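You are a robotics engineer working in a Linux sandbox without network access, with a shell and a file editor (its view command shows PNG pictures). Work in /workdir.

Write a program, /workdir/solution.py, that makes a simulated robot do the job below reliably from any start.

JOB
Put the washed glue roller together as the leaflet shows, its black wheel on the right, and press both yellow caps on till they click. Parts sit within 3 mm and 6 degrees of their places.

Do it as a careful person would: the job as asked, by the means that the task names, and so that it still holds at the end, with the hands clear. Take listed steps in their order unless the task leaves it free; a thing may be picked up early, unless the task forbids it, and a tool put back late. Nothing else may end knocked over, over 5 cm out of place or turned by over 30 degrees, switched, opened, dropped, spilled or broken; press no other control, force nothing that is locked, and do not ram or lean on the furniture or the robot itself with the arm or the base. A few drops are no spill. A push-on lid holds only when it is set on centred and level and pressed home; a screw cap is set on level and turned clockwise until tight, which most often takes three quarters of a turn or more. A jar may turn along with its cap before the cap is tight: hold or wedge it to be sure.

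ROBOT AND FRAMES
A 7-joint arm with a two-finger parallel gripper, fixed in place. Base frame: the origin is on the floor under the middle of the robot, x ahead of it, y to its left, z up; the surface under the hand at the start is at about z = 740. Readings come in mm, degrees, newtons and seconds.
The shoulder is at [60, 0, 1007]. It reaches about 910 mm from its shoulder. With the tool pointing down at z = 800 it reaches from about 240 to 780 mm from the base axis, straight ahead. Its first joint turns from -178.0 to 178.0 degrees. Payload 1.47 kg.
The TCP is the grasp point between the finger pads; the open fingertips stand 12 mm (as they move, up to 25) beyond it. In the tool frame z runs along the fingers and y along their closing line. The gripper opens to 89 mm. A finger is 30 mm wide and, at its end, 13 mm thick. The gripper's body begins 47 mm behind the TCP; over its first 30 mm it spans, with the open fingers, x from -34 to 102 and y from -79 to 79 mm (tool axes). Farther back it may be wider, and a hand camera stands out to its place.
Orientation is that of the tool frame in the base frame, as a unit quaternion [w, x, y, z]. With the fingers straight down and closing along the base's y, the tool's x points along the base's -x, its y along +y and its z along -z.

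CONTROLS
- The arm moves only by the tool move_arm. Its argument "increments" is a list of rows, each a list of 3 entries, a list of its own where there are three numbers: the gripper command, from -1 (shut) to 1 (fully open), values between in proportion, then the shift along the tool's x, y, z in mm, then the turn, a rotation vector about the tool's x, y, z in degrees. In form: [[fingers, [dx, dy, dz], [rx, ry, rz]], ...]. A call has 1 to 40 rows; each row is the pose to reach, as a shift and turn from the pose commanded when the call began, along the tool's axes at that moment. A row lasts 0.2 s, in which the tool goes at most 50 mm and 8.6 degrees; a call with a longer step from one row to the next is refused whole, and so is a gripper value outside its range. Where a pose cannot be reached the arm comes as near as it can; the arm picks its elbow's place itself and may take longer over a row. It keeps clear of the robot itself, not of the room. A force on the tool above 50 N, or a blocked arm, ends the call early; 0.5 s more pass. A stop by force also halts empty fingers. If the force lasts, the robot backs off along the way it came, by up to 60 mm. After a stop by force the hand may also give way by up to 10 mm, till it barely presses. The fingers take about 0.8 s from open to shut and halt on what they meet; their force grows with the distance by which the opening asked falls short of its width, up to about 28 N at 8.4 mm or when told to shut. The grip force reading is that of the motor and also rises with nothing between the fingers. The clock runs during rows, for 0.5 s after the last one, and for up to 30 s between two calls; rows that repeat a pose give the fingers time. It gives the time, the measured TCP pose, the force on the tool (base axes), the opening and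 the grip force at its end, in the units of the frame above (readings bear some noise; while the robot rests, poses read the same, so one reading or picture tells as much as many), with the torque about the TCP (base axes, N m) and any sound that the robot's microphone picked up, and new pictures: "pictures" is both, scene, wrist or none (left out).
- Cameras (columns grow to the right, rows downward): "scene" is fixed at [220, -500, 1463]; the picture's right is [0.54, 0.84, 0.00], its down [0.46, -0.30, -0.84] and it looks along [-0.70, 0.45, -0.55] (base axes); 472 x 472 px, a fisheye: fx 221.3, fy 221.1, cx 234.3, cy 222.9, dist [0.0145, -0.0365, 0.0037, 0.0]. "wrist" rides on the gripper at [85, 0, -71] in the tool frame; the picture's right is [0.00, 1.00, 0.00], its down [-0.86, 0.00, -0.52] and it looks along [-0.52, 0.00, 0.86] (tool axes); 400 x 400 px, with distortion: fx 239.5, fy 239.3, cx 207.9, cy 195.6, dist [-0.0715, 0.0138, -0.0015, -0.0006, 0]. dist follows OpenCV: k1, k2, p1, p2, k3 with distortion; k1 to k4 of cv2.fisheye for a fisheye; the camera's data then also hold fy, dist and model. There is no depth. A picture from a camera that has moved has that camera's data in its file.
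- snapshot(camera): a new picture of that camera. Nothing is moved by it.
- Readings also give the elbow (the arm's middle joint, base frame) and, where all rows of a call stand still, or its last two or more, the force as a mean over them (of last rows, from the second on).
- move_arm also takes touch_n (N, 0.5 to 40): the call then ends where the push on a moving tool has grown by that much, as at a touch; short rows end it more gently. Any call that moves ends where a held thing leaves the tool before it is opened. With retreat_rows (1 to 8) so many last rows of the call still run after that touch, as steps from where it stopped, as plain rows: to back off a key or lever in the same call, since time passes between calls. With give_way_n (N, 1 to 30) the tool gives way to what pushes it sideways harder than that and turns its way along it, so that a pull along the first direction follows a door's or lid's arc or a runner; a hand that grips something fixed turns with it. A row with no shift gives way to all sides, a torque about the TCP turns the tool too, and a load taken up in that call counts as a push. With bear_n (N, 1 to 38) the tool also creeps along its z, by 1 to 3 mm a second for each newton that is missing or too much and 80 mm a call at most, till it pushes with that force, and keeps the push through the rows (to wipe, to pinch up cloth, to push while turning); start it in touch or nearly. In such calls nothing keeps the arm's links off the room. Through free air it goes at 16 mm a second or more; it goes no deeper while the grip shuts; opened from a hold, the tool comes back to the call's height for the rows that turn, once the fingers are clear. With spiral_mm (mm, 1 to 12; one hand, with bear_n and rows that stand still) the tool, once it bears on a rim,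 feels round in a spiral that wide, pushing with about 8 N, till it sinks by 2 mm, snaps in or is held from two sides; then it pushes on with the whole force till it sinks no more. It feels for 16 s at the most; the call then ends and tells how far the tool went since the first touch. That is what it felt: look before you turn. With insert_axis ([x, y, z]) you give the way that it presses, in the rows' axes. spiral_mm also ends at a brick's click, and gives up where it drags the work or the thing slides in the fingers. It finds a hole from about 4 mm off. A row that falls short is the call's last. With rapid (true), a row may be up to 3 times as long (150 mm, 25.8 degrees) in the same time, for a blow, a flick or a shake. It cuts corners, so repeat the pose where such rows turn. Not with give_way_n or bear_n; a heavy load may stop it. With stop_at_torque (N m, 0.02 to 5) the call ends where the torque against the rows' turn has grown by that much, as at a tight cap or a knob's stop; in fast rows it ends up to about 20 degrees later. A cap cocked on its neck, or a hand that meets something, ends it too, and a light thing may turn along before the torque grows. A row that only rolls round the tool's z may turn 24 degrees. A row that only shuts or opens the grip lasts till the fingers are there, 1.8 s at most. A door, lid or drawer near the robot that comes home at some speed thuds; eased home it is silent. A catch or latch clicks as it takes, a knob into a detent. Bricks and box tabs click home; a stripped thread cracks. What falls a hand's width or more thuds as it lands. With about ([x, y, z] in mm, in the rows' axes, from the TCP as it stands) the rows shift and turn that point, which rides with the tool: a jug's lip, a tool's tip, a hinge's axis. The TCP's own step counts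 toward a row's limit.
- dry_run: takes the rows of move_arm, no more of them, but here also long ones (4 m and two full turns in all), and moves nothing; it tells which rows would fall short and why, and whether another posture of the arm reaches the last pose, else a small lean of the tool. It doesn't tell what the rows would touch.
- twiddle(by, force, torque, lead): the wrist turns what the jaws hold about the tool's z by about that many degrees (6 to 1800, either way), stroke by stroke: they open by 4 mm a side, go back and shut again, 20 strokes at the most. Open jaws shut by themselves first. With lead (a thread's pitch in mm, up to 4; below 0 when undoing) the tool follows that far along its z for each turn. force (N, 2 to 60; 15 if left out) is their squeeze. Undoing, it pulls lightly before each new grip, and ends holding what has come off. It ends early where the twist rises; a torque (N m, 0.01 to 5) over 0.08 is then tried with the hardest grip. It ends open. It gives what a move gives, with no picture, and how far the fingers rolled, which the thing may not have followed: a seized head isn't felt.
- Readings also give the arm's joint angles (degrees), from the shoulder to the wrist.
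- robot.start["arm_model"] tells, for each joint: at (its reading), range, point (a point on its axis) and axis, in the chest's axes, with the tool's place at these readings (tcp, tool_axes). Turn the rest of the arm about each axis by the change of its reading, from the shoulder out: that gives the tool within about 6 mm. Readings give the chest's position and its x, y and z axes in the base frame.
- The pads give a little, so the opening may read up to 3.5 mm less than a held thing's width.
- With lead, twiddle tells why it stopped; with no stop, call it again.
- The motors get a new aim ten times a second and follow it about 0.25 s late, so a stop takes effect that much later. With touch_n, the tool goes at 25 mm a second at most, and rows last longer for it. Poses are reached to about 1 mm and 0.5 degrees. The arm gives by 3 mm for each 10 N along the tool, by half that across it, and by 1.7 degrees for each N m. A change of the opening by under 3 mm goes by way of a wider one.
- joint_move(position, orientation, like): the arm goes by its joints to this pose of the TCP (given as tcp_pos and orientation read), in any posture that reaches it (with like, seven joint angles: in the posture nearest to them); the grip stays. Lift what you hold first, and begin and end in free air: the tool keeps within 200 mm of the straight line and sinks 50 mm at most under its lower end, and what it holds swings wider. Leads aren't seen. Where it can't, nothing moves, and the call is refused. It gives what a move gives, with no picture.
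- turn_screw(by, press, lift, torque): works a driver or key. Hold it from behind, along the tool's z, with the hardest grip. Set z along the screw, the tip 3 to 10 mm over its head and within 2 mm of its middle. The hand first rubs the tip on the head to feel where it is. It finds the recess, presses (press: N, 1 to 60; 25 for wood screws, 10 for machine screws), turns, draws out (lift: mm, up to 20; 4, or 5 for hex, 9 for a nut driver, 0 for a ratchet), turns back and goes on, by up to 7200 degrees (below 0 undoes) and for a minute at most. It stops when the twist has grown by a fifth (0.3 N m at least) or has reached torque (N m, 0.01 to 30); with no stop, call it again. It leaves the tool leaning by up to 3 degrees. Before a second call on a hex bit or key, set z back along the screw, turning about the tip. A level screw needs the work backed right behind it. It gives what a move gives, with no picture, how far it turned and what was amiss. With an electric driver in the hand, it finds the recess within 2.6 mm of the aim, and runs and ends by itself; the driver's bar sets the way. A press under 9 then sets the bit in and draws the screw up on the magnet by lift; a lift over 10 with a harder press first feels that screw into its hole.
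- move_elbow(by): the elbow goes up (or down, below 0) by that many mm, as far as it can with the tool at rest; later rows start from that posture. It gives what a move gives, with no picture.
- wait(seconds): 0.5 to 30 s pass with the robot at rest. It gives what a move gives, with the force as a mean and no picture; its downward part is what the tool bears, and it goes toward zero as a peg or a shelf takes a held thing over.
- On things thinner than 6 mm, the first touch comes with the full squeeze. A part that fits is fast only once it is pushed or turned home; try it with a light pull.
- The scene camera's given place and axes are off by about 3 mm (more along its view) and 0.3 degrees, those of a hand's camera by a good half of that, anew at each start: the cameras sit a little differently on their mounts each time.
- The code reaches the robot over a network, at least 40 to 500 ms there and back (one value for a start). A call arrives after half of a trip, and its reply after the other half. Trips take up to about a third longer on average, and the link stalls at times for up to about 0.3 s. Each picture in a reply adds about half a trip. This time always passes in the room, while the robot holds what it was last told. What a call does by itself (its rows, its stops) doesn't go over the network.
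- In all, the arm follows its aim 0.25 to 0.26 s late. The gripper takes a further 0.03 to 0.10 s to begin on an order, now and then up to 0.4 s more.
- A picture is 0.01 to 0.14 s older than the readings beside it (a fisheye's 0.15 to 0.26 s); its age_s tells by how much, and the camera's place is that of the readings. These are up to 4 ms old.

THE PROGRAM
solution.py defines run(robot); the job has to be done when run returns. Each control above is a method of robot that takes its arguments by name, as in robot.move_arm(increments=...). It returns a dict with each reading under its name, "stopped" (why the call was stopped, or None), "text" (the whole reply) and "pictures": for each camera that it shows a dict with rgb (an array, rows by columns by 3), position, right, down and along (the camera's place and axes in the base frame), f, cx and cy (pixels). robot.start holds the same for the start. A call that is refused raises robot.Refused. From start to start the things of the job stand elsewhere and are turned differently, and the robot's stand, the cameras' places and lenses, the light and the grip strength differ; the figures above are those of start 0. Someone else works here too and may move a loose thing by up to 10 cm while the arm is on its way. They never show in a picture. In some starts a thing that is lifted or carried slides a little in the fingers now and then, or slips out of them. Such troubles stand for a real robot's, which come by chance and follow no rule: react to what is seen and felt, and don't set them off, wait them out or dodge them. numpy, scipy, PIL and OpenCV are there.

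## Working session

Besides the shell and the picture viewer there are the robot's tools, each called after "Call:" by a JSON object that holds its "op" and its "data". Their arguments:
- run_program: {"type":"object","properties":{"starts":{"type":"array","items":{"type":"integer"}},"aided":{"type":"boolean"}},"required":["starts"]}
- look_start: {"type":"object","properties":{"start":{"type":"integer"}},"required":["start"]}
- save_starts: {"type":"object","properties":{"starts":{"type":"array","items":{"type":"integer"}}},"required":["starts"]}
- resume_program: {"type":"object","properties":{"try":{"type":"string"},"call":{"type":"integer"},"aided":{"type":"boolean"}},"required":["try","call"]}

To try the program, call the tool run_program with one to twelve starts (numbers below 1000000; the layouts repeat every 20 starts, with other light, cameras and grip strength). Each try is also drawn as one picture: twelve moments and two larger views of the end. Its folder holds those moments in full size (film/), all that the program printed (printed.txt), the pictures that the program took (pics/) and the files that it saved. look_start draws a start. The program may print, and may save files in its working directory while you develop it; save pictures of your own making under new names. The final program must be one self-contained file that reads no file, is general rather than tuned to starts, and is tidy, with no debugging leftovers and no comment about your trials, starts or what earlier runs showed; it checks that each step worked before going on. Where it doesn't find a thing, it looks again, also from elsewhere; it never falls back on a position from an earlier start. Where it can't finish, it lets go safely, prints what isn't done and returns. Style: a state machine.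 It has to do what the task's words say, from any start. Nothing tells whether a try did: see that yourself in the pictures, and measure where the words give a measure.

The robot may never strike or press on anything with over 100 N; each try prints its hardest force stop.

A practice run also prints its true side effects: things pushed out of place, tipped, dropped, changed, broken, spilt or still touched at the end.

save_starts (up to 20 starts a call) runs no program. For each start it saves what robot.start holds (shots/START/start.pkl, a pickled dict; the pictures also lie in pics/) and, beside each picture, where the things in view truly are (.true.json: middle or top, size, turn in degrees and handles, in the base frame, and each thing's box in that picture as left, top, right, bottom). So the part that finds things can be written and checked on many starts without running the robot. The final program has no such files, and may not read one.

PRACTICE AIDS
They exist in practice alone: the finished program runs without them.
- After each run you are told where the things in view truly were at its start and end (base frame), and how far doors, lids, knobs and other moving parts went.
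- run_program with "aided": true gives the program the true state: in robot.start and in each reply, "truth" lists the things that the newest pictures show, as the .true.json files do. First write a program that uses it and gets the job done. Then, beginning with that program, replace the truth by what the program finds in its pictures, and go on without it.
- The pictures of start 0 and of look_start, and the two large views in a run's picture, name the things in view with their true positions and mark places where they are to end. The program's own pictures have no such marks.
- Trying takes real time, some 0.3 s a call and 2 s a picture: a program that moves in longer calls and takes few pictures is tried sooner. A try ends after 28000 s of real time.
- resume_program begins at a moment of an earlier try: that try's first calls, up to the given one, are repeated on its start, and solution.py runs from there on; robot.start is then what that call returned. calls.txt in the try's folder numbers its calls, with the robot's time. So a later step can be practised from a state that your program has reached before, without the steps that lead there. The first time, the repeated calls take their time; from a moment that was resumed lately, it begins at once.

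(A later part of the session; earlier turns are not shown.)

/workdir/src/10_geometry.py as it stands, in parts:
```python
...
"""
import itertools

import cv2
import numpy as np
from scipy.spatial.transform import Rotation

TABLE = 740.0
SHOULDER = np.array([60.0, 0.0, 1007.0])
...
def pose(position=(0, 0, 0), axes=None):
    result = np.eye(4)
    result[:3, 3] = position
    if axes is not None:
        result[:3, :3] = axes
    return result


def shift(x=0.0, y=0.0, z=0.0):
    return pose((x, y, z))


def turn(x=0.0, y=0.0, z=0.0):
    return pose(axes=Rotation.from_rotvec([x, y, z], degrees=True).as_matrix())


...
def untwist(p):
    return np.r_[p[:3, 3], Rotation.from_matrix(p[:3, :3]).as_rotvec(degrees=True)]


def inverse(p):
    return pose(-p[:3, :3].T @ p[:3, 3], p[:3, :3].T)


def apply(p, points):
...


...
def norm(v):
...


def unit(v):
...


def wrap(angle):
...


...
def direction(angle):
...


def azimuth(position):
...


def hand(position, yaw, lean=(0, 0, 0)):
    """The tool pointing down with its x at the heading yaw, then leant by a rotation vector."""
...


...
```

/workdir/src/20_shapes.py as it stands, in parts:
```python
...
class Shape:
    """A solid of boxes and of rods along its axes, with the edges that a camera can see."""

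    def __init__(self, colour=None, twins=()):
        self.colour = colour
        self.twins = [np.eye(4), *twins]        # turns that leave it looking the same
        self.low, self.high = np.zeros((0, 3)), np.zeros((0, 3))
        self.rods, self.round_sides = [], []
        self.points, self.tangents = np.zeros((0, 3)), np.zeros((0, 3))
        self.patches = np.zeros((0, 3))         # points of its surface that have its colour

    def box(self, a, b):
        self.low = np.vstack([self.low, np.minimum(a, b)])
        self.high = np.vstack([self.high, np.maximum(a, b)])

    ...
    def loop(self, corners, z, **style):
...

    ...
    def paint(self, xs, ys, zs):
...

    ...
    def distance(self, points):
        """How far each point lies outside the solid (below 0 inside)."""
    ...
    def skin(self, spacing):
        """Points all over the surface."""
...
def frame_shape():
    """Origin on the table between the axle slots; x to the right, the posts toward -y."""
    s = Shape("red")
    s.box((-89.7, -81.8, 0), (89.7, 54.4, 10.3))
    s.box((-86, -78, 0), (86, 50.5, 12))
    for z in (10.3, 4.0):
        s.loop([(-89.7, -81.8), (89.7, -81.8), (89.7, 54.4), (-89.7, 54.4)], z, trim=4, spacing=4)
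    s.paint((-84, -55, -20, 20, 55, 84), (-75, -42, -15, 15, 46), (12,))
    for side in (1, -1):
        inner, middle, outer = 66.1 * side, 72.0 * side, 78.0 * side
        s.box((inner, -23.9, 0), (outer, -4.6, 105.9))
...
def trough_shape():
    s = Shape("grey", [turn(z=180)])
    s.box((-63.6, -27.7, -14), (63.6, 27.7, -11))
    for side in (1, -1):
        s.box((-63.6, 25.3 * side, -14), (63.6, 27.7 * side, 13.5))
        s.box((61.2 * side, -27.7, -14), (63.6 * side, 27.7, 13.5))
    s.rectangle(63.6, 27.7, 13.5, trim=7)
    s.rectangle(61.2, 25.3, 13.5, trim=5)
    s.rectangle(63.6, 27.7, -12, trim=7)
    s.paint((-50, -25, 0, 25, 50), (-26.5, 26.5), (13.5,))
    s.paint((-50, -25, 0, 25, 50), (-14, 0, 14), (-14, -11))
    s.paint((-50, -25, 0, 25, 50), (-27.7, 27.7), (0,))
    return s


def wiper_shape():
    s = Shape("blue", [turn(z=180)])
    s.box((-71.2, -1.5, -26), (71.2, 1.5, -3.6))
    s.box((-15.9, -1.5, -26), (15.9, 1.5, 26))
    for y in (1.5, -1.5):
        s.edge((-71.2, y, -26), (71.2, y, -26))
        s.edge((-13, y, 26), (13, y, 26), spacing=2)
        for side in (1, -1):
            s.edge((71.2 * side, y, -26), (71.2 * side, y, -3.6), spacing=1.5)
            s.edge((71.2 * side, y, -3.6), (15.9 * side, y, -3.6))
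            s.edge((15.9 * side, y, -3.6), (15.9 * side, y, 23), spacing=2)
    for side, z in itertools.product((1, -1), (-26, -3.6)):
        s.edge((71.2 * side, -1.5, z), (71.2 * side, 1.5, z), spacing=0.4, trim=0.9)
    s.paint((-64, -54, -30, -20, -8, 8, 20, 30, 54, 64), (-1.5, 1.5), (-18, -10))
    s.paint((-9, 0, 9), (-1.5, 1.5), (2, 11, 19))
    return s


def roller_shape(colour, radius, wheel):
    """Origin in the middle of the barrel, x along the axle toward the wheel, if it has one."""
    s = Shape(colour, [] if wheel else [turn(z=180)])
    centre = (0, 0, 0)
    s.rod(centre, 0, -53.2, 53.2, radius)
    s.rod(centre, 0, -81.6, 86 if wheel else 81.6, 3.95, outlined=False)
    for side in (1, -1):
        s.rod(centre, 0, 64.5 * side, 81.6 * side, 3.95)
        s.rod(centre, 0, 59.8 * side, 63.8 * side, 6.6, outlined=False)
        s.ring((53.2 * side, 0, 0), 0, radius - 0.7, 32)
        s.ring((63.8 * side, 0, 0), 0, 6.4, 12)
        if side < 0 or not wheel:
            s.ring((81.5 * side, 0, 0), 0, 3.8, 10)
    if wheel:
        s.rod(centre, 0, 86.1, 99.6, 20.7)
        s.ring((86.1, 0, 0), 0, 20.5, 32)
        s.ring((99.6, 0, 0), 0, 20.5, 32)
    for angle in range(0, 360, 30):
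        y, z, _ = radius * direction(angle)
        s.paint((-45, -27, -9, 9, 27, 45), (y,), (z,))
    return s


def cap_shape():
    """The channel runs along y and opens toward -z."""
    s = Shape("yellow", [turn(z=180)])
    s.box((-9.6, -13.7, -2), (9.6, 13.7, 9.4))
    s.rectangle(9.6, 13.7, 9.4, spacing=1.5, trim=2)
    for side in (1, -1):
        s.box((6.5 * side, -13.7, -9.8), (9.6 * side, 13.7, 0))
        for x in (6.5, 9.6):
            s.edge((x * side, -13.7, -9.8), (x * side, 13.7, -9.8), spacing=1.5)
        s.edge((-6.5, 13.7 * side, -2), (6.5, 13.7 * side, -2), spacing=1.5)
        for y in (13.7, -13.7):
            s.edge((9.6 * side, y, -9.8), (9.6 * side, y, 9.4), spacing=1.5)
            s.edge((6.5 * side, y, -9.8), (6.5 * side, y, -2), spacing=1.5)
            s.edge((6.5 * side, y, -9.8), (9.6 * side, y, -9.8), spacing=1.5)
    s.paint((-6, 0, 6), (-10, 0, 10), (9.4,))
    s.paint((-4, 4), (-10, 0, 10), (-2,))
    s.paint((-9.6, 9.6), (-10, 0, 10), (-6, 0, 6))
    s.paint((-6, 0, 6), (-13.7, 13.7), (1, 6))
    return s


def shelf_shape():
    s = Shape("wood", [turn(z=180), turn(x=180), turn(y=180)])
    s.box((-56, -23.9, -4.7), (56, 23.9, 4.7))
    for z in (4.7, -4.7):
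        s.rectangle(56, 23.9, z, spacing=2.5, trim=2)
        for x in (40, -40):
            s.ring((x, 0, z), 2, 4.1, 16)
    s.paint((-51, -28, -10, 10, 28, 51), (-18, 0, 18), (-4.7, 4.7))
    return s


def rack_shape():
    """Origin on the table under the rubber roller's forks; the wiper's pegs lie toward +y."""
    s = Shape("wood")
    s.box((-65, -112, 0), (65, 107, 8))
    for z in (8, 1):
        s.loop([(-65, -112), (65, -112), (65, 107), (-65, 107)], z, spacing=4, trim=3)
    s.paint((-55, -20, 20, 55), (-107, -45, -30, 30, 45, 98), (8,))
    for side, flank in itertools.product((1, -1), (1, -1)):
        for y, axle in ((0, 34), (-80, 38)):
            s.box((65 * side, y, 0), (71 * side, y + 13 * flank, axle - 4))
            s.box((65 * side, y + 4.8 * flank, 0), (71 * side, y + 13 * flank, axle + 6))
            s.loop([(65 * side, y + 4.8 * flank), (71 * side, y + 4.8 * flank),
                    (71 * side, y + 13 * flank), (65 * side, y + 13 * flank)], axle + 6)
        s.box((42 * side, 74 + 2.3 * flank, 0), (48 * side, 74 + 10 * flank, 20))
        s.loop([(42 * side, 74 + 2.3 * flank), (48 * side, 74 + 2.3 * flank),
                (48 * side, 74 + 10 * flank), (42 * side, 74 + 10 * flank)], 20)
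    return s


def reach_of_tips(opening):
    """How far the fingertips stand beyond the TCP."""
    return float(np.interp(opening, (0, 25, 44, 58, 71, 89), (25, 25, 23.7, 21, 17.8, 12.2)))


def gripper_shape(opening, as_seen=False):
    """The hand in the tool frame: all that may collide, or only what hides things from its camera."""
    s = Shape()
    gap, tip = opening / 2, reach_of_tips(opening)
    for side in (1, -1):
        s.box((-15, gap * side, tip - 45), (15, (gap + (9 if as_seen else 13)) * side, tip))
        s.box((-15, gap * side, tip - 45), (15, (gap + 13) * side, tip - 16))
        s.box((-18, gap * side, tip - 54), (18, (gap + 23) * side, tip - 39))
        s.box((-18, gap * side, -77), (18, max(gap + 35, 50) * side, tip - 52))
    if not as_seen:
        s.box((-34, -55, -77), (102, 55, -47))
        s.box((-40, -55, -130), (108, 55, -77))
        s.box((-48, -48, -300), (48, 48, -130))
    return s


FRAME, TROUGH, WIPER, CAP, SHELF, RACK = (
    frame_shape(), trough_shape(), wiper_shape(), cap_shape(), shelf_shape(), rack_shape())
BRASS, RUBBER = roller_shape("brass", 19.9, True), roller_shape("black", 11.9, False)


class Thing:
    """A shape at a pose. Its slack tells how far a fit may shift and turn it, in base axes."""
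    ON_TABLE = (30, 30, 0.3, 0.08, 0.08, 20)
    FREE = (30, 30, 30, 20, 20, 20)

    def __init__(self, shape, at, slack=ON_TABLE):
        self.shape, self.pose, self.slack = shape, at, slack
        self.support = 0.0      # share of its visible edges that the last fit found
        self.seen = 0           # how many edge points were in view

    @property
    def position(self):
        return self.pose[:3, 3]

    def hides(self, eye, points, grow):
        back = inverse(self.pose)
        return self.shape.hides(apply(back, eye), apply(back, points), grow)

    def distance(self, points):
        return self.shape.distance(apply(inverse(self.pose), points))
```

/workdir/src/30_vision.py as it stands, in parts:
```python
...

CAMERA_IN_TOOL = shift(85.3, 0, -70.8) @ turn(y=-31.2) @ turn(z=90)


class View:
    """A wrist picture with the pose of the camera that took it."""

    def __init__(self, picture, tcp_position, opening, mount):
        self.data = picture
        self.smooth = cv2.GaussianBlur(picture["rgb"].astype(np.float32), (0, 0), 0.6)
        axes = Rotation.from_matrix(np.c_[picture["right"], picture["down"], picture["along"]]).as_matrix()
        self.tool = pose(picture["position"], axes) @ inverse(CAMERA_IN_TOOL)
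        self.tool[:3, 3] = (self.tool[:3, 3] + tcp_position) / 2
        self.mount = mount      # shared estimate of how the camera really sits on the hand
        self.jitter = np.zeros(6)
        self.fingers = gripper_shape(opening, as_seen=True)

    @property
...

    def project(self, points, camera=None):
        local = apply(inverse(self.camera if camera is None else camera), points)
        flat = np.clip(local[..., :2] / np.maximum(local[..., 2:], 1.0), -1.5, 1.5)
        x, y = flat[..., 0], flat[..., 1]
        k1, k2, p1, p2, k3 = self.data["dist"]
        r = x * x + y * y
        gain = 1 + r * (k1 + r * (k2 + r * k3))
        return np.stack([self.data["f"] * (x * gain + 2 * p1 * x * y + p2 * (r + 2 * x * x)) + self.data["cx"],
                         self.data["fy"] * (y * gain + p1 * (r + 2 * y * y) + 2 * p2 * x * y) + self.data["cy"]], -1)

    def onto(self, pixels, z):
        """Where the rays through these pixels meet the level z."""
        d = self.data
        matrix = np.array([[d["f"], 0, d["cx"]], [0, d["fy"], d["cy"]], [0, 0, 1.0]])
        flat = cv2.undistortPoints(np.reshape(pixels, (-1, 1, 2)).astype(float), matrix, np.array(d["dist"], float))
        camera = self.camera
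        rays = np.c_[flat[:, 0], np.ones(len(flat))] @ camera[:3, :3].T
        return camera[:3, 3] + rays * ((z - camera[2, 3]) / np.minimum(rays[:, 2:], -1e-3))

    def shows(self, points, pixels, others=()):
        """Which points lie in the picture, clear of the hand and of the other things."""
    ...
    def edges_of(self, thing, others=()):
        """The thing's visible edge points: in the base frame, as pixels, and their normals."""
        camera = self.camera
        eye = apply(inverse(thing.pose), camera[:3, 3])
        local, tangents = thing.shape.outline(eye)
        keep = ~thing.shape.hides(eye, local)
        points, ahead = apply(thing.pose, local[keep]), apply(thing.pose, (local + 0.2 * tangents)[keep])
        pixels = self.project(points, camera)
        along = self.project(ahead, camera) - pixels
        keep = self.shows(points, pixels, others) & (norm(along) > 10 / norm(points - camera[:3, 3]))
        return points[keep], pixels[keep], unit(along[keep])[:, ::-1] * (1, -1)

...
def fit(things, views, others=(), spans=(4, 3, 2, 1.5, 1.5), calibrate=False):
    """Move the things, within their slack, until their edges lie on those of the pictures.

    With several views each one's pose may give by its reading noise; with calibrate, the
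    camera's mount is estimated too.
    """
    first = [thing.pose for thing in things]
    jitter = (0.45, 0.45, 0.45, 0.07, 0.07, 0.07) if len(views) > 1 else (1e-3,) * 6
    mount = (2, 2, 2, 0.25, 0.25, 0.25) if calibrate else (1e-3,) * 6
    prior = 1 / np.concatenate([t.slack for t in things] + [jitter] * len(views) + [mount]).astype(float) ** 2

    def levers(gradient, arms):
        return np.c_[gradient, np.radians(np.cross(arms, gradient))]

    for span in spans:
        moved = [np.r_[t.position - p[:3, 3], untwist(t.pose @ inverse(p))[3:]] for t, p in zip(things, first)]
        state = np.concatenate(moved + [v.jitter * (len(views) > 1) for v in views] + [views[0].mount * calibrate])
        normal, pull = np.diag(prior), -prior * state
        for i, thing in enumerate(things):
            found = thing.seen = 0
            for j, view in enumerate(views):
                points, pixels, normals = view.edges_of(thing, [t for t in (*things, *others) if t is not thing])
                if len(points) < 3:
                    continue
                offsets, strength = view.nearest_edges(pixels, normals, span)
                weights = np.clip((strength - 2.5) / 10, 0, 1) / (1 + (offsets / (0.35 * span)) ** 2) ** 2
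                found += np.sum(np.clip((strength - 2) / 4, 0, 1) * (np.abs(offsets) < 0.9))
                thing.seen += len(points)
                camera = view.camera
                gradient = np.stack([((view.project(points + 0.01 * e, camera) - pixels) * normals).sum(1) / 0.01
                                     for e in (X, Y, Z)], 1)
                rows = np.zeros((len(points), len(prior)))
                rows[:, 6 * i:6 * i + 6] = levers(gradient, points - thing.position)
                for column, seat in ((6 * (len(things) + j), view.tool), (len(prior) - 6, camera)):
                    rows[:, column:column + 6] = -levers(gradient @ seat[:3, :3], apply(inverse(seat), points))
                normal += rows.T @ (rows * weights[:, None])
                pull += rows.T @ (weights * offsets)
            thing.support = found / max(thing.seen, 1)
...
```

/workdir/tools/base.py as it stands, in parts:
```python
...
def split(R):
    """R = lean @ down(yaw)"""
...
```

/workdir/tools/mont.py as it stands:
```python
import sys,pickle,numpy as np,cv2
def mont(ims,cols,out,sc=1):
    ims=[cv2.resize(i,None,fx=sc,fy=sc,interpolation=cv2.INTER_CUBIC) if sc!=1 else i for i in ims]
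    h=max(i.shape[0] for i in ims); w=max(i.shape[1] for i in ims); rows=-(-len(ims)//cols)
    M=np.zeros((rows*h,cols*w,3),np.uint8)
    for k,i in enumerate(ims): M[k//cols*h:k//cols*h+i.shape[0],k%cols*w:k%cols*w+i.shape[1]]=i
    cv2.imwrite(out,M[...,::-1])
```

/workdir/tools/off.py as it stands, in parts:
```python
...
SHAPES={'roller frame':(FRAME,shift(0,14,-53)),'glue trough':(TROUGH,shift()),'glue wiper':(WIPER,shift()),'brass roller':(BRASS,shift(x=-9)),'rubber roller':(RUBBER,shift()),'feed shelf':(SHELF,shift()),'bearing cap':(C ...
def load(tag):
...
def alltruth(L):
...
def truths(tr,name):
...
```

```bash
cd /workdir && python3 - <<'EOF'
import re
p='src/20_shapes.py'; s=open(p).read()
s=s.replace('''    def __init__(self, colour=None, twins=()):
        self.colour = colour
        self.twins = [np.eye(4), *twins]        # turns that leave it looking the same
''','''    def __init__(self, colour=None, rests=(), twins=()):
        self.colour = colour
        self.rests = rests                      # how it may lie on the table, the usual way first
        self.twins = [np.eye(4), *twins]        # turns that leave it looking the same
        self.grips = []
        self.rolls = False
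''')
s=s.replace('''    def box(self, a, b):''','''    @functools.cached_property
    def shell(self):
        return self.skin(4.0)

    @functools.cached_property
    def radius(self):
        return float(norm(self.skin(30.0)).max())

    def box(self, a, b):''',1)
s=s.replace('s = Shape("red")','s = Shape("red", [shift()])')
s=s.replace('s = Shape("grey", [turn(z=180)])','''s = Shape("grey", [shift(z=14), shift(z=13.5) @ turn(x=180), shift(z=27.7) @ turn(x=90)], [turn(z=180)])''')
s=s.replace('s = Shape("blue", [turn(z=180)])','''leaning = [shift(z=9) @ turn(x=angle) @ shift(z=25) for angle in (0, 25, 48, 68, 90)]
    s = Shape("blue", leaning + [shift(z=26), shift(z=1.5) @ turn(x=90)], [turn(z=180)])''')
s=s.replace('''def roller_shape(colour, radius, wheel):''','''def roller_shape(colour, radius, in_rack, wheel):''')
s=s.replace('''s = Shape(colour, [] if wheel else [turn(z=180)])
''','''s = Shape(colour, [shift(z=z) for z in (in_rack, radius + 0.3, radius + 9)], [] if wheel else [turn(z=180)])
    s.rolls = True
''')
s=s.replace('s = Shape("yellow", [turn(z=180)])','''s = Shape("yellow", [shift(z=9.8), shift(z=9.4) @ turn(x=180), shift(z=9.6) @ turn(y=90),
                         shift(z=13.7) @ turn(x=90)], [turn(z=180)])''')
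s=s.replace('s = Shape("wood", [turn(z=180), turn(x=180), turn(y=180)])','s = Shape("beech", [shift(z=4.8), shift(z=23.9) @ turn(x=90)], [turn(z=180), turn(x=180), turn(y=180)])')
a=s.index('def rack_shape'); b=s.index('def reach_of_tips')
s=s[:a]+'''def rack_shape():
    """Origin on the table under the rubber roller's forks; the wiper's pegs lie toward +y."""
    s = Shape("oak", [shift()])
    s.box((-74, -120, 0), (74, 108, 8))
    for z in (8, 1):
        s.loop([(-74, -120), (74, -120), (74, 108), (-74, 108)], z, spacing=5, trim=3)
    s.paint((-60, -20, 20, 60), (-112, -45, -28, 28, 50, 98), (8,))
    for side, flank in itertools.product((1, -1), (1, -1)):
        for y, axle in ((0, 34), (-80, 38)):
            s.box((65 * side, y, 0), (70.5 * side, y + 12.2 * flank, axle - 4))
            s.box((65 * side, y + 5 * flank, 0), (70.5 * side, y + 12.2 * flank, axle + 7))
            s.loop([(65 * side, y + 5 * flank), (70.5 * side, y + 5 * flank),
                    (70.5 * side, y + 12.2 * flank), (65 * side, y + 12.2 * flank)], axle + 7)
        s.box((42.5 * side, 74 + 2.3 * flank, 0), (47.5 * side, 74 + 10 * flank, 22))
        s.loop([(42.5 * side, 74 + 2.3 * flank), (47.5 * side, 74 + 2.3 * flank),
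                (47.5 * side, 74 + 10 * flank), (42.5 * side, 74 + 10 * flank)], 22)
    return s


def leaflet_shape():
    """A tent of card. Origin at the foot of the printed face, z up that face, y into the tent."""
    s = Shape("white", [turn(x=-30)])
    for depth, height in ((3, 299), (40, 295), (80, 252), (120, 204), (168, 155)):
        s.box((-210, 0, 0.5 * (depth - 40) * (depth > 40)), (210, depth, height))
    corners = [(-210, 0, 1), (210, 0, 1), (210, 0, 298), (-210, 0, 298)]
    for a, b in zip(corners, corners[1:] + corners[:1]):
        s.edge(a, b, spacing=10)
    s.paint((-190, -85, -55, 55, 85, 190), (0,), (25, 70, 110, 170, 220, 285))
    return s


'''+s[b:]
s=s.replace('''FRAME, TROUGH, WIPER, CAP, SHELF, RACK = (
    frame_shape(), trough_shape(), wiper_shape(), cap_shape(), shelf_shape(), rack_shape())
BRASS, RUBBER = roller_shape("brass", 19.9, True), roller_shape("black", 11.9, False)''','''FRAME, RACK, LEAFLET = frame_shape(), rack_shape(), leaflet_shape()
TROUGH, WIPER, CAP, SHELF = trough_shape(), wiper_shape(), cap_shape(), shelf_shape()
BRASS, RUBBER = roller_shape("brass", 19.9, 38, wheel=True), roller_shape("black", 11.9, 34, wheel=False)''')
a=s.index('class Thing')
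s=s[:a]+'''class Thing:
    """A shape at a pose. Its slack tells how far a fit may shift and turn it, along its slack axes."""
    ON_TABLE = (30, 30, 0.3, 0.08, 0.08, 20)
    FREE = (30, 30, 30, 20, 20, 20)

    def __init__(self, shape, at, slack=ON_TABLE, slack_axes=np.eye(3)):
        self.shape, self.pose = shape, at
        self.slack, self.slack_axes = slack, slack_axes
        self.support = 0.0      # share of its visible edges that the last fit found
        self.seen = 0           # how many edge points were in view

    @property
    def position(self):
        return self.pose[:3, 3]

    def hides(self, eye, points, grow):
        rays = unit(points - eye)
        near = norm(np.cross(self.position - eye, rays)) < self.shape.radius + 2
        hidden = np.zeros(len(points), bool)
        if near.any():
            back = inverse(self.pose)
            hidden[near] = self.shape.hides(apply(back, eye), apply(back, points[near]), grow)
        return hidden

    def clearance(self, points, limit=30.0):
        """How near the nearest of the points comes, up to a limit."""
        near = points[norm(points - self.position) < self.shape.radius + limit]
        return min(limit, self.shape.distance(apply(inverse(self.pose), near)).min(initial=limit))
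'''
open(p,'w').write(s)
p='src/10_geometry.py'; s=open(p).read()
s=s.replace('import itertools\n','import functools\nimport itertools\n')
s=s.replace('from scipy.spatial.transform','from scipy.linalg import block_diag\nfrom scipy.spatial.transform')
open(p,'w').write(s)

p='src/30_vision.py'; s=open(p).read()
s=s.replace('''    prior = 1 / np.concatenate([t.slack for t in things] + [jitter] * len(views) + [mount]).astype(float) ** 2
''','''    stiffness = 1 / np.concatenate([t.slack for t in things] + [jitter] * len(views) + [mount]).astype(float) ** 2
    axes = block_diag(*[t.slack_axes for t in things for _ in range(2)], np.eye(6 * len(views) + 6))
    prior = axes * stiffness @ axes.T
''')
s=s.replace('normal, pull = np.diag(prior), -prior * state','normal, pull = prior.copy(), -prior @ state')
s=s.replace('''        self.fingers = gripper_shape(opening, as_seen=True)
''','''        self.fingers = gripper_shape(round(opening), as_seen=True)
        self.maps = {}
''')
s=s.replace('''    def onto(self, pixels, z):
        """Where the rays through these pixels meet the level z."""
        d = self.data
        matrix = np.array([[d["f"], 0, d["cx"]], [0, d["fy"], d["cy"]], [0, 0, 1.0]])
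        flat = cv2.undistortPoints(np.reshape(pixels, (-1, 1, 2)).astype(float), matrix, np.array(d["dist"], float))
        camera = self.camera
        rays = np.c_[flat[:, 0], np.ones(len(flat))] @ camera[:3, :3].T
        return camera[:3, 3] + rays * ((z - camera[2, 3]) / np.minimum(rays[:, 2:], -1e-3))
''','''    def rays(self, pixels):
        d = self.data
        matrix = np.array([[d["f"], 0, d["cx"]], [0, d["fy"], d["cy"]], [0, 0, 1.0]])
        flat = cv2.undistortPoints(np.reshape(pixels, (-1, 1, 2)).astype(float), matrix, np.array(d["dist"], float))
        return np.c_[flat[:, 0], np.ones(len(flat))] @ self.camera[:3, :3].T

    def sample(self, image, pixels, layers=None):
        height, width = image.shape[-2:]
        spots = (pixels + 0.5).astype(int)
        rows, columns = spots[..., 1].clip(0, height - 1), spots[..., 0].clip(0, width - 1)
        return image[rows, columns] if layers is None else image[layers, rows, columns]

    @functools.cached_property
    def open_field(self):
        """1 where the picture shows the room, 0 on its border and on the hand."""
        height, width = self.smooth.shape[:2]
        pixels = np.stack(np.meshgrid(np.arange(2, width, 4), np.arange(2, height, 4)), -1).reshape(-1, 2)
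        field = self.shows(self.camera[:3, 3] + 400 * self.rays(pixels), pixels).reshape(height // 4, width // 4)
        return cv2.resize(field.astype(np.float32), (width, height), interpolation=cv2.INTER_NEAREST)

    @functools.cached_property
    def hsv(self):
        """Hue, saturation and brightness, with the grey of the table as the measure."""
        rgb = self.smooth.reshape(-1, 3)
        top = rgb.max(1)
        grey = rgb[(np.ptp(rgb, axis=1) < 0.17 * top) & (top > 65) & (top < 250)]
        grey = np.vstack([grey, np.full((300, 3), 130.0)])
        tint = np.median(grey / grey.mean(1, keepdims=True), 0) * np.percentile(grey.mean(1), 35)
        return cv2.cvtColor((self.smooth / tint).astype(np.float32), cv2.COLOR_RGB2HSV)

    def likeness(self, colour):
        """How well each pixel has that colour, from 0 to 1."""
        def within(value, low, high, soft):
            return np.clip(np.minimum(value - low, high - value) / soft + 0.5, 0, 1)

        if colour not in self.maps:
            (hue, spread), saturation, brightness = COLOURS[colour]
            h, s, v = np.moveaxis(self.hsv, 2, 0)
            self.maps[colour] = (within(wrap(h - hue), -spread, spread, 4) * within(s, *saturation, 0.08)
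                                 * within(v, *brightness, 0.15) * self.open_field)
        return self.maps[colour]

    def edginess(self, reach):
        """For eight directions, how clear a colour step lies within so many pixels."""
        if reach not in self.maps:
            dx, dy = (cv2.Sobel(self.smooth, cv2.CV_32F, *order, scale=1 / 8) for order in ((1, 0), (0, 1)))
            slopes = [norm(dx * n[0] + dy * n[1]) for n in map(direction, np.arange(8) * 22.5)]
            layers = []
            for k, slope in enumerate(slopes):
                step = np.maximum(slope - 1.5 * slopes[k - 4] - 1, 0).astype(np.float32)
                step = step / (step + 5) * cv2.erode(self.open_field, np.ones((5, 5)))
                discs = [cv2.getStructuringElement(cv2.MORPH_ELLIPSE, (2 * r + 1,) * 2) for r in (reach, reach // 2)]
                layers.append(sum(cv2.dilate(step, disc) for disc in discs) / 2)
            self.maps[reach] = np.array(layers)
        return self.maps[reach]
''')
s=s.replace('''@ turn(z=90)

''','''@ turn(z=90)
COLOURS = {     # hue and its spread, range of saturation, range of brightness
    "red": ((2, 13), (0.24, 2), (0.12, 9)),
    "yellow": ((45, 11), (0.5, 2), (0.35, 9)),
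    "brass": ((43, 11), (0.4, 2), (0.12, 9)),
    "beech": ((34, 9), (0.22, 0.62), (0.6, 9)),
    "oak": ((26, 9), (0.27, 0.7), (0.5, 9)),
    "blue": ((222, 35), (0.15, 2), (0.12, 9)),
    "black": ((0, 200), (-1, 0.33), (-1, 0.68)),
    "grey": ((0, 200), (-1, 0.2), (0.5, 9)),
    "white": ((0, 200), (-1, 0.22), (1.15, 9)),
}

''',1)
open(p,'w').write(s)
s=open('src/20_shapes.py').read()
s=s.replace('def gripper_shape','@functools.cache\ndef gripper_shape')
open('src/20_shapes.py','w').write(s)
EOF
cat > src/40_search.py <<'EOF'


# ---------------------------------------------------------------- searching

def thinned(points, count):
    return np.linspace(0, len(points) - 1, min(count, len(points))).astype(int)


def tolerance(shape):
    """How coarsely a shape may be searched for."""
    return 12.0 if shape is LEAFLET else 3.0


def colour_marks(thing, view, others, edges=None):
    """Visible points that should have the thing's colour, and points round it that should not."""
    camera, gap = view.camera, 2 * tolerance(thing.shape)
    eye = camera[:3, 3]
    points, _, normals = edges or view.edges_of(thing, others)
    keep = thinned(points, 40)
    aside = gap * normals[keep] @ camera[:3, :2].T
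    halo = np.vstack([points[keep] + aside, points[keep] - aside])
    halo = halo[~thing.hides(eye, eye + 3 * (halo - eye), 0.6 * gap)]
    inner = apply(thing.pose, thing.shape.patches)
    inner = inner[~thing.hides(eye, inner, -0.3)]
    inner = inner[view.shows(inner, view.project(inner), others)]
    return inner[thinned(inner, 30)], halo


def agreement(thing, views, others, moves):
    """How well the pictures agree with the thing after each of the moves (poses in the base frame)."""
    shape = thing.shape
    sums, counts = np.zeros((3, len(moves))), np.zeros((3, len(moves)))
    for view in views:
        edges = points, _, normals = view.edges_of(thing, others)
        if len(points) < 8:
            continue
        keep = thinned(points, 70)
        layers = np.round(np.degrees(np.arctan2(normals[keep, 1], normals[keep, 0])) / 22.5).astype(int) % 8
        reach = int(np.clip(round(tolerance(shape) * view.data["f"] / norm(thing.position - view.camera[:3, 3])), 1, 7))
        for k, marks in enumerate((points[keep], *colour_marks(thing, view, others, edges))):
            pixels = view.project(marks @ moves[:, :3, :3].transpose(0, 2, 1) + moves[:, None, :3, 3])
            shown = view.sample(view.open_field, pixels)
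            values = view.sample(view.likeness(shape.colour), pixels) if k else view.sample(view.edginess(reach), pixels, layers)
            sums[k] += (values * shown).sum(1)
            counts[k] += shown.sum(1)
    edge, inner, halo = sums / (counts + np.array([[12], [2], [2]]))
    return edge * (0.1 + 0.9 * inner) * (1 - 0.8 * halo * (shape.colour != "grey"))


def credit(thing, views, others):
    """How sure it is that a fitted thing is there, from 0 to 1."""
    inner, halo = [], []
    for view in views:
        for values, marks in zip((inner, halo), colour_marks(thing, view, others)):
            values.extend(view.sample(view.likeness(thing.shape.colour), view.project(marks)))
    inner, halo = np.sum(inner) / (len(inner) + 1), np.sum(halo) / (len(halo) + 1)
    return thing.support * thing.seen / (thing.seen + 8) * inner * (1 - 0.8 * halo * (thing.shape.colour != "grey"))


def best_views(position, views, others, count):
    """The views that show most of what lies round a place, the sharpest first."""
    ring = position + np.array([radius * direction(a) for a in range(0, 360, 45) for radius in (20, 60)])
    merits = [view.shows(ring, view.project(ring), others).mean() / norm(position - view.camera[:3, 3]) for view in views]
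    return [views[i] for i in np.argsort(merits)[::-1][:count] if merits[i] > 0.3 * max(merits)]


def likely_places(shape, views, others, count):
    """Places on the table where the shape's colour gathers."""
    step = 2 * tolerance(shape)
    grid = np.stack(np.meshgrid(np.arange(-250, 1050, step), np.arange(-700, 1050, step), [TABLE]), -1)[:, :, 0]
    grid[..., 2] += apply(shape.rests[0], shape.patches)[:, 2].mean()
    total, shown = np.zeros(grid.shape[:2]), np.zeros(grid.shape[:2])
    for view in views:
        pixels = view.project(grid)
        field = view.sample(view.open_field, pixels) > 0
        for other in others:
            field[field] = ~other.hides(view.camera[:3, 3], grid[field], 1.0)
        image = view.likeness(shape.colour)
        if shape.colour == "grey":
            image = cv2.erode(image, np.ones((5, 5))) * view.edginess(1).max(0)
        total += view.sample(cv2.dilate(image, np.ones((3, 3))), pixels) * field
        shown += field
    size = shape.radius / step
    share = total / np.maximum(shown, 1)
    share = cv2.GaussianBlur(share, (0, 0), 0.4 * size) - 0.7 * cv2.GaussianBlur(share, (0, 0), 1.2 * size)
    places = []
    while len(places) < count and share.max() > 0.01:
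        place = grid[np.unravel_index(share.argmax(), share.shape)]
        places.append(place)
        share[norm(grid - place) < max(0.7 * shape.radius, 20)] = 0
    return places


def search(shape, views, others=(), places=None, rests=None, tries=4):
    """The best fitting pose of a shape near the places, as a thing, and its credit."""
    if places is None:
        places = likely_places(shape, views, others, 4)
    step = 1.3 * tolerance(shape)
    offsets = step * np.arange(-2 - shape.radius // (3 * step), 3 + shape.radius // (3 * step))
    moves = np.array([shift(x, y) for x in offsets for y in offsets])
    pitch = min(15.0, np.degrees(2.6 * tolerance(shape) / shape.radius))
    guesses = []
    for place, rest in itertools.product(places, rests or shape.rests):
        chosen = best_views(place, views, others, 2)
        middle = apply(rest, shape.patches).mean(0) * (1, 1, 0)
        symmetric = any((rest @ twin @ inverse(rest))[2, 2] > 0.99 for twin in shape.twins[1:])
        row = []
        for yaw in np.arange(0, 180 if symmetric else 360, pitch):
            at = shift(*place[:2], TABLE) @ turn(z=yaw) @ shift(*-middle) @ rest
            scores = agreement(Thing(shape, at), chosen, others, moves)
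            row.append((scores.max(), moves[scores.argmax()] @ at, chosen))
        guesses += [g for k, g in enumerate(row) if g[0] >= max(row[k - 1][0], row[(k + 1) % len(row)][0])]
    results = [(None, 0.0)]
    for _, at, chosen in sorted(guesses, key=lambda g: -g[0])[:tries]:
        thing = Thing(shape, at)
        fit([thing], chosen, others, spans=(12, 8, 6, 4, 3, 2, 1.5) if shape is LEAFLET else (6, 4, 3, 2, 1.5, 1.5))
        results.append((thing, credit(thing, chosen, others)))
    return max(results, key=lambda r: r[1])
EOF
cat > tools/t3.py <<'EOF'
exec(open('/workdir/tools/off.py').read())
def err(t,ts):
    if t is None or not ts: return '   ?'
    e=min((untwist(inverse(o.pose@w)@t.pose) for o in ts for w in t.shape.twins),key=lambda e:norm(e))
    return '%3.0f/%-2.0f'%(norm(e[:3]),norm(e[3:]))
for s in eval(sys.argv[1]):
    V,L=load(f'start{s}'); tr=alltruth(L); known=[]; line=f'{s} '
    T={n:truths(tr,n) for n in SHAPES}
    T['rack']=[Thing(RACK,shift(z=-34)@T['rubber roller'][0].pose)]
    T['leaf']=[Thing(LEAFLET,shift(*t['centre'][:2],740)@turn(z=t['yaw'])@shift(y=-96)@turn(x=-30)) for t in tr if t['name']=='roller leaflet']
    for n,sh in (('leaf',LEAFLET),('roller frame',FRAME),('rack',RACK),('brass roller',BRASS),('rubber roller',RUBBER),('glue wiper',WIPER),('feed shelf',SHELF),('glue trough',TROUGH),('bearing cap',CAP),('bearing cap',CAP)):
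        t0=time.time(); t,c=search(sh,V,known,rests=sh.rests[:1])
        line+=f'|{n.split()[-1][:2]} {err(t,T[n])} {c:.2f} {time.time()-t0:.0f}s'
        if t: known.append(t)
    print(line,flush=True)
EOF
export OMP_NUM_THREADS=1 OPENBLAS_NUM_THREADS=1; (python3 tools/t3.py "range(120,123)" & python3 tools/t3.py "range(130,133)"; wait)
```

```text
120 |le   1/0  0.66 14s|fr   1/0  0.87 37s|ra 575/0  0.27 31s|ro 877/95 0.21 16s|ro 484/33 0.22 5s|wi 587/1  0.19 5s|sh   2/0  0.81 2s|tr   3/0  0.67 5s|ca   1/3  0.67 2s|ca   1/1  0.60 2s
130 |le   7/1  0.53 13s|fr   4/1  0.83 36s|ra   2/0  0.79 32s|ro 603/96 0.11 20s|ro 521/45 0.25 4s|wi 647/10 0.24 4s|sh   2/0  0.86 3s|tr   4/1  0.74 5s|ca   1/0  0.76 2s|ca   2/0  0.68 2s
121 |le 312/180 0.61 12s|fr   4/0  0.81 28s|ra 464/0  0.27 23s|ro 941/90 0.19 12s|ro 620/79 0.16 4s|wi 525/79 0.27 3s|sh   4/0  0.96 2s|tr   6/0  0.58 3s|ca   4/2  0.54 2s|ca   4/3  0.47 1s
131 |le   3/0  0.61 11s|fr   2/0  0.84 29s|ra 356/180 0.40 26s|ro 892/92 0.20 10s|ro 635/18 0.16 4s|wi 602/3  0.37 4s|sh   2/0  0.86 3s|tr   1/1  0.83 4s|ca   3/0  0.84 1s|ca   3/1  0.52 1s
122 |le    ? 0.39 11s|fr   3/0  0.88 23s|ra 395/90 0.41 22s|ro 861/88 0.22 11s|ro 623/40 0.26 3s|wi 610/8  0.30 3s|sh   4/0  0.87 2s|tr   4/0  0.67 3s|ca   4/2  0.65 1s|ca   4/2  0.61 1s
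132 |le   2/0  0.57 13s|fr   4/0  0.87 23s|ra   4/0  0.71 18s|ro 934/90 0.22 9s|ro 239/59 0.18 5s|wi 586/7  0.26 2s|sh   2/1  0.85 2s|tr   4/0  0.63 3s|ca   2/0  0.68 1s|ca   2/4  0.54 1s
```

```bash
cd /workdir && python3 - <<'EOF'
p='src/30_vision.py'; s=open(p).read()
s=s.replace('''    "yellow": ((45, 11), (0.5, 2), (0.35, 9)),
    "brass": ((43, 11), (0.4, 2), (0.12, 9)),
''','''    "yellow": ((46, 11), (0.5, 2), (0.35, 9)),
    "brass": ((46, 12), (0.45, 2), (0.12, 9)),
''')
a=s.index('    def project('); b=s.index('    def rays(')
s=s[:a]+'''    def project(self, points):
        local = apply(inverse(self.camera), points)
        return np.stack(self.lens(local[..., 0], local[..., 1], local[..., 2]), -1)

    def lens(self, right, down, along):
        k1, k2, p1, p2, k3 = map(float, self.data["dist"])
        along = np.maximum(along, 1.0)
        x, y = np.clip(right / along, -1.5, 1.5), np.clip(down / along, -1.5, 1.5)
        r = x * x + y * y
        gain = 1 + r * (k1 + r * (k2 + r * k3)) + 2 * (p1 * y + p2 * x)
        return (self.data["f"] * (x * gain + p2 * r) + self.data["cx"],
                self.data["fy"] * (y * gain + p1 * r) + self.data["cy"])

'''+s[b:]
s=s.replace('self.project(points, camera)','self.project(points)').replace('self.project(ahead, camera)','self.project(ahead)').replace('view.project(points + 0.01 * e, camera)','view.project(points + 0.01 * e)')
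s=s.replace('''    def sample(self, image, pixels, layers=None):
        height, width = image.shape[-2:]
        spots = (pixels + 0.5).astype(int)
        rows, columns = spots[..., 1].clip(0, height - 1), spots[..., 0].clip(0, width - 1)
        return image[rows, columns] if layers is None else image[layers, rows, columns]
''','''    def spots(self, points, moves=np.eye(4)[None]):
        """For each move and each point, the index of its pixel in a flattened image."""
        height, width = self.smooth.shape[:2]
        local = (inverse(self.camera) @ moves)[:, :3].transpose(1, 0, 2).astype(np.float32)
        columns, rows = self.lens(*(local @ np.c_[points, np.ones(len(points))].T.astype(np.float32)))
        return (np.clip(rows + 0.5, 0, height - 1).astype(np.int32) * width
                + np.clip(columns + 0.5, 0, width - 1).astype(np.int32))
''')
open(p,'w').write(s)

p='src/40_search.py'; s=open(p).read()
s=s.replace('''            pixels = view.project(marks @ moves[:, :3, :3].transpose(0, 2, 1) + moves[:, None, :3, 3])
            shown = view.sample(view.open_field, pixels)
            values = view.sample(view.likeness(shape.colour), pixels) if k else view.sample(view.edginess(reach), pixels, layers)
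            sums[k] += (values * shown).sum(1)
            counts[k] += shown.sum(1)
''','''            spots = view.spots(marks, moves)
            counts[k] += view.open_field.take(spots).sum(1)
            if k == 0:
                sums[k] += view.edginess(reach).take(spots + layers * view.open_field.size).sum(1)
            else:
                sums[k] += view.likeness(shape.colour).take(spots).sum(1)
''')
s=s.replace('values.extend(view.sample(view.likeness(thing.shape.colour), view.project(marks)))','values.extend(view.likeness(thing.shape.colour).take(view.spots(marks)[0]))')
a=s.index('def likely_places')
s=s[:a]+'''CELL = 6.0
GRID = np.stack(np.meshgrid(np.arange(-300, 1100, CELL), np.arange(-700, 1100, CELL), [TABLE]), -1)[:, :, 0]


def from_above(views, images, height, others):
    """The mean of the views' images, laid out on the grid at that height over the table."""
    points = GRID.reshape(-1, 3) + height * Z
    total, shown = np.zeros(len(points)), np.zeros(len(points))
    for view, image in zip(views, images):
        spots = view.spots(points)[0]
        field = view.open_field.take(spots) > 0
        for other in others:
            field[field] = ~other.hides(view.camera[:3, 3], points[field], 1.0)
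        total += image.take(spots) * field
        shown += field
    return (total / np.maximum(shown, 1)).reshape(GRID.shape[:2]).astype(np.float32)


def table_top(views):
    """Which cells of the grid lie on the table: the hull of the largest grey stretch."""
    grey = from_above(views, [view.likeness("grey") for view in views], 0, ()) > 0.85
    grey = cv2.morphologyEx(grey.astype(np.uint8), cv2.MORPH_OPEN, np.ones((7, 7)))
    contours, _ = cv2.findContours(grey, cv2.RETR_EXTERNAL, cv2.CHAIN_APPROX_SIMPLE)
    if contours:
        cv2.fillConvexPoly(grey, cv2.convexHull(max(contours, key=cv2.contourArea)), 2)
    return grey == 2


def likely_places(shape, views, others, region, count):
    """Places within a region of the grid where the shape's colour gathers, the likeliest first."""
    images = [view.likeness(shape.colour) for view in views]
    if shape.colour == "grey":
        images = [cv2.erode(image, np.ones((5, 5))) * view.edginess(1).max(0) for image, view in zip(images, views)]
    height = apply(shape.rests[0], shape.patches)[:, 2].mean()
    share = region * from_above(views, [cv2.dilate(image, np.ones((3, 3))) for image in images], height, others)
    size = min(shape.radius, 150) / CELL
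    share = cv2.GaussianBlur(share, (0, 0), 0.4 * size) - 0.7 * cv2.GaussianBlur(share, (0, 0), 1.2 * size)
    places = []
    while len(places) < count and share.max() > 0.005:
        place = GRID[np.unravel_index(share.argmax(), share.shape)] + height * Z
        places.append(place)
        share[norm(GRID + height * Z - place) < max(0.45 * shape.radius, 20)] = 0
    return places


def search_at(shape, place, rest, views, others):
    """The best fitting pose of a shape that lies in one way near a place, as a thing with its credit."""
    views = best_views(place, views, others, 2)
    step = 1.3 * tolerance(shape)
    offsets = step * np.arange(-2 - shape.radius // (4 * step), 3 + shape.radius // (4 * step))
    moves = np.array([shift(x, y) for x in offsets for y in offsets])
    middle = apply(rest, shape.patches).mean(0) * (1, 1, 0)
    symmetric = any((rest @ twin @ inverse(rest))[2, 2] > 0.99 for twin in shape.twins[1:])
    yaws = np.arange(0, 180 if symmetric else 360, min(15.0, np.degrees(2.6 * tolerance(shape) / shape.radius)))
    if shape is LEAFLET:
        yaws = azimuth(place) - 90 + yaws[yaws < 130] - 65
    guesses = []
    for yaw in yaws:
        at = shift(*place[:2], TABLE) @ turn(z=yaw) @ shift(*-middle) @ rest
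        scores = agreement(Thing(shape, at), views, others, moves)
        guesses.append((scores.max(), moves[scores.argmax()] @ at))
    peaks = [g for k, g in enumerate(guesses) if g[0] >= max(guesses[k - 1][0], guesses[(k + 1) % len(guesses)][0])]
    things = [Thing(shape, at) for _, at in sorted(peaks, key=lambda g: -g[0])[:2]]
    for thing in things:
        fit([thing], views, others, spans=(12, 8, 6, 4, 3, 2, 1.5) if shape is LEAFLET else (6, 4, 3, 2, 1.5, 1.5))
        thing.credit = credit(thing, views, others)
    return max(things, key=lambda thing: thing.credit)


def search(shape, views, others, region, rests=None, enough=0.6):
    """The most credible thing of that shape within a region of the grid, or None."""
    best = None
    for place in likely_places(shape, views, others, region, 6):
        for rest in rests or shape.rests:
            thing = search_at(shape, place, rest, views, others)
            if best is None or thing.credit > best.credit:
                best = thing
        if best.credit > enough:
            break
    return best
'''
open(p,'w').write(s)
p='src/20_shapes.py'; s=open(p).read()
s=s.replace('''        self.seen = 0           # how many edge points were in view
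''','''        self.seen = 0           # how many edge points were in view
        self.credit = 0.0       # how sure it is to be there
''')
open(p,'w').write(s)
p='tools/t3.py'; s=open(p).read()
s=s.replace("t,c=search(sh,V,known,rests=sh.rests[:1])","t=search(sh,V,known,reg if sh not in (BRASS,RUBBER,WIPER) else norm(GRID-known[2].position)<150,rests=sh.rests[:1],enough=.5); c=t.credit if t else 0")
s=s.replace("line=f'{s} '","line=f'{s} '; reg=table_top(V)&(norm(GRID[...,:2]-SHOULDER[:2])<950); cv2.imwrite(f'out/top{s}.png',reg.T[::-1,::-1].astype(np.uint8)*255)").replace("{time.time()-t0:.0f}s","{time.time()-t0:.0f}")
open(p,'w').write(s)
EOF
export OMP_NUM_THREADS=1 OPENBLAS_NUM_THREADS=1; (python3 tools/t3.py "range(120,130)" >out/1.txt & python3 tools/t3.py "range(130,140)" > out/2.txt; wait); cat out/1.txt out/2.txt
```

```text
120 |le   4/1  0.53 1|fr   1/0  0.88 5|ra   2/1  0.70 7|ro   1/180 0.38 14|ro   1/0  0.64 1|wi   4/0  0.15 7|sh   2/0  0.81 1|tr   3/0  0.63 1|ca   1/3  0.68 1|ca   1/1  0.60 1
121 |le 326/3  0.34 5|fr   2/0  0.81 20|ra   5/1  0.51 7|ro   4/0  0.38 16|ro   3/1  0.51 2|wi  12/0  0.40 7|sh 284/3  0.23 5|tr 1014/20 0.48 5|ca   3/3  0.56 1|ca   4/2  0.51 1
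122 |le    ? 0.63 2|fr   3/0  0.88 5|ra   3/1  0.73 7|ro   4/0  0.33 18|ro   4/0  0.55 2|wi   4/0  0.59 1|sh   4/0  0.87 1|tr  13/1  0.57 1|ca   4/2  0.61 1|ca   4/2  0.64 1
123 |le    ? 0.66 1|fr   1/0  0.88 5|ra   2/0  0.84 7|ro   2/0  0.39 14|ro   2/0  0.53 4|wi   5/0  0.43 5|sh   1/0  0.82 1|tr   1/1  0.67 2|ca   2/3  0.68 1|ca   2/1  0.69 1
124 |le   9/0  0.65 4|fr   2/0  0.77 5|ra   4/0  0.72 4|ro   2/180 0.35 16|ro   2/0  0.54 2|wi  16/1  0.10 7|sh   4/0  0.87 1|tr   5/0  0.53 3|ca   3/0  0.58 1|ca   3/0  0.49 5
125 |le   4/0  0.64 1|fr   4/0  0.86 5|ra   5/0  0.75 7|ro   9/2  0.28 19|ro   5/0  0.50 10|wi   8/0  0.15 7|sh   4/1  0.86 1|tr  18/0  0.57 2|ca   3/1  0.47 3|ca   3/2  0.37 3
126 |le   2/0  0.63 1|fr   2/0  0.81 5|ra   2/0  0.66 14|ro   7/2  0.32 16|ro   2/0  0.51 2|wi   8/1  0.21 8|sh   2/0  0.93 1|tr   6/0  0.73 1|ca   1/0  0.70 1|ca   2/3  0.56 1
127 |le   0/0  0.71 1|fr   2/1  0.88 4|ra   1/0  0.81 7|ro   1/0  0.42 15|ro   1/1  0.57 2|wi   3/1  0.29 7|sh   1/0  0.95 1|tr   1/1  0.73 1|ca   1/1  0.67 1|ca   1/0  0.64 1
128 |le   1/0  0.59 1|fr   2/0  0.87 5|ra   2/1  0.68 8|ro   1/0  0.43 17|ro   1/0  0.53 1|wi   4/2  0.20 6|sh   1/0  0.92 1|tr   3/0  0.68 1|ca   2/4  0.62 1|ca   2/0  0.61 1
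129 |le   2/0  0.64 1|fr   1/0  0.89 5|ra   2/0  0.75 7|ro   1/0  0.42 15|ro   2/0  0.57 2|wi   6/1  0.33 6|sh   1/0  0.94 1|tr   3/0  0.57 1|ca   1/3  0.75 1|ca   1/2  0.50 2
130 |le   2/0  0.75 1|fr   4/1  0.83 5|ra   2/0  0.80 5|ro   3/0  0.42 14|ro   2/0  0.53 1|wi   2/0  0.26 6|sh   2/0  0.85 1|tr 982/24 0.51 2|ca   1/0  0.77 1|ca   2/0  0.68 1
131 |le   3/0  0.61 1|fr   2/0  0.84 4|ra   2/1  0.68 6|ro   2/1  0.39 15|ro   2/0  0.54 2|wi   2/0  0.26 8|sh   2/0  0.86 1|tr   6/1  0.80 2|ca   3/0  0.83 1|ca   3/1  0.57 1
132 |le   4/1  0.52 1|fr   4/0  0.85 5|ra   5/0  0.63 4|ro   3/0  0.44 15|ro   3/0  0.58 2|wi   4/1  0.27 7|sh   2/1  0.85 1|tr   3/0  0.61 1|ca   1/0  0.65 1|ca   2/4  0.54 1
133 |le    ? 0.56 2|fr   3/0  0.88 5|ra   3/1  0.68 7|ro   5/2  0.38 18|ro   4/0  0.52 2|wi   3/0  0.40 7|sh   2/0  0.96 1|tr   8/0  0.69 1|ca   3/0  0.67 1|ca   1/1  0.70 1
134 |le    ? 0.69 1|fr   2/0  0.93 5|ra   3/0  0.87 6|ro   2/0  0.42 17|ro   1/0  0.48 8|wi   1/0  0.62 2|sh   3/0  0.91 1|tr 859/1  0.51 1|ca   2/1  0.79 1|ca   2/0  0.66 1
135 |le   3/0  0.63 1|fr   3/0  0.93 4|ra   4/0  0.82 7|ro   3/2  0.35 17|ro   4/0  0.57 2|wi  17/0  0.27 8|sh   4/0  0.96 2|tr   4/0  0.73 1|ca   5/0  0.82 1|ca   3/2  0.71 1
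136 |le   0/0  0.60 2|fr   1/0  0.88 5|ra   2/1  0.60 8|ro   2/0  0.39 19|ro   1/0  0.72 2|wi  21/0  0.16 7|sh   1/0  0.94 1|tr  15/0  0.56 1|ca   1/1  0.63 1|ca   1/0  0.70 1
137 |le   4/2  0.51 1|fr   3/0  0.89 5|ra   1/0  0.75 6|ro   2/0  0.36 16|ro   0/0  0.55 2|wi   4/1  0.28 7|sh   2/1  0.82 1|tr   6/2  0.64 1|ca   1/5  0.58 1|ca   2/0  0.79 1
138 |le   1/0  0.55 1|fr   1/0  0.87 5|ra   1/1  0.66 4|ro   0/0  0.46 15|ro   1/0  0.59 2|wi  25/0  0.15 5|sh   1/0  0.89 1|tr   7/1  0.54 1|ca   1/0  0.64 1|ca   1/2  0.61 1
139 |le   1/1  0.71 1|fr   1/1  0.82 5|ra   1/1  0.70 6|ro   2/0  0.44 17|ro   1/0  0.63 2|wi   6/0  0.12 8|sh   1/0  0.94 1|tr   2/0  0.66 1|ca   1/1  0.56 1|ca   0/0  0.63 1
```

```bash
cd /workdir && cat > tools/t4.py <<'EOF'
exec(open('/workdir/tools/off.py').read())
ims=[]
for s in range(120,140):
    V,L=load(f'start{s}')
    g=from_above(V,[v.likeness('grey') for v in V],0,()); top=table_top(V)
    w=from_above(V,[v.likeness('white') for v in V],100,())
    im=np.stack([g*200,top*120+w*130,w*255],-1).astype(np.uint8).transpose(1,0,2)[::-1,::-1]; ims.append(im)
mont(ims,5,'out/a.png')
EOF
python3 tools/t4.py
```

```text
(no output)
```

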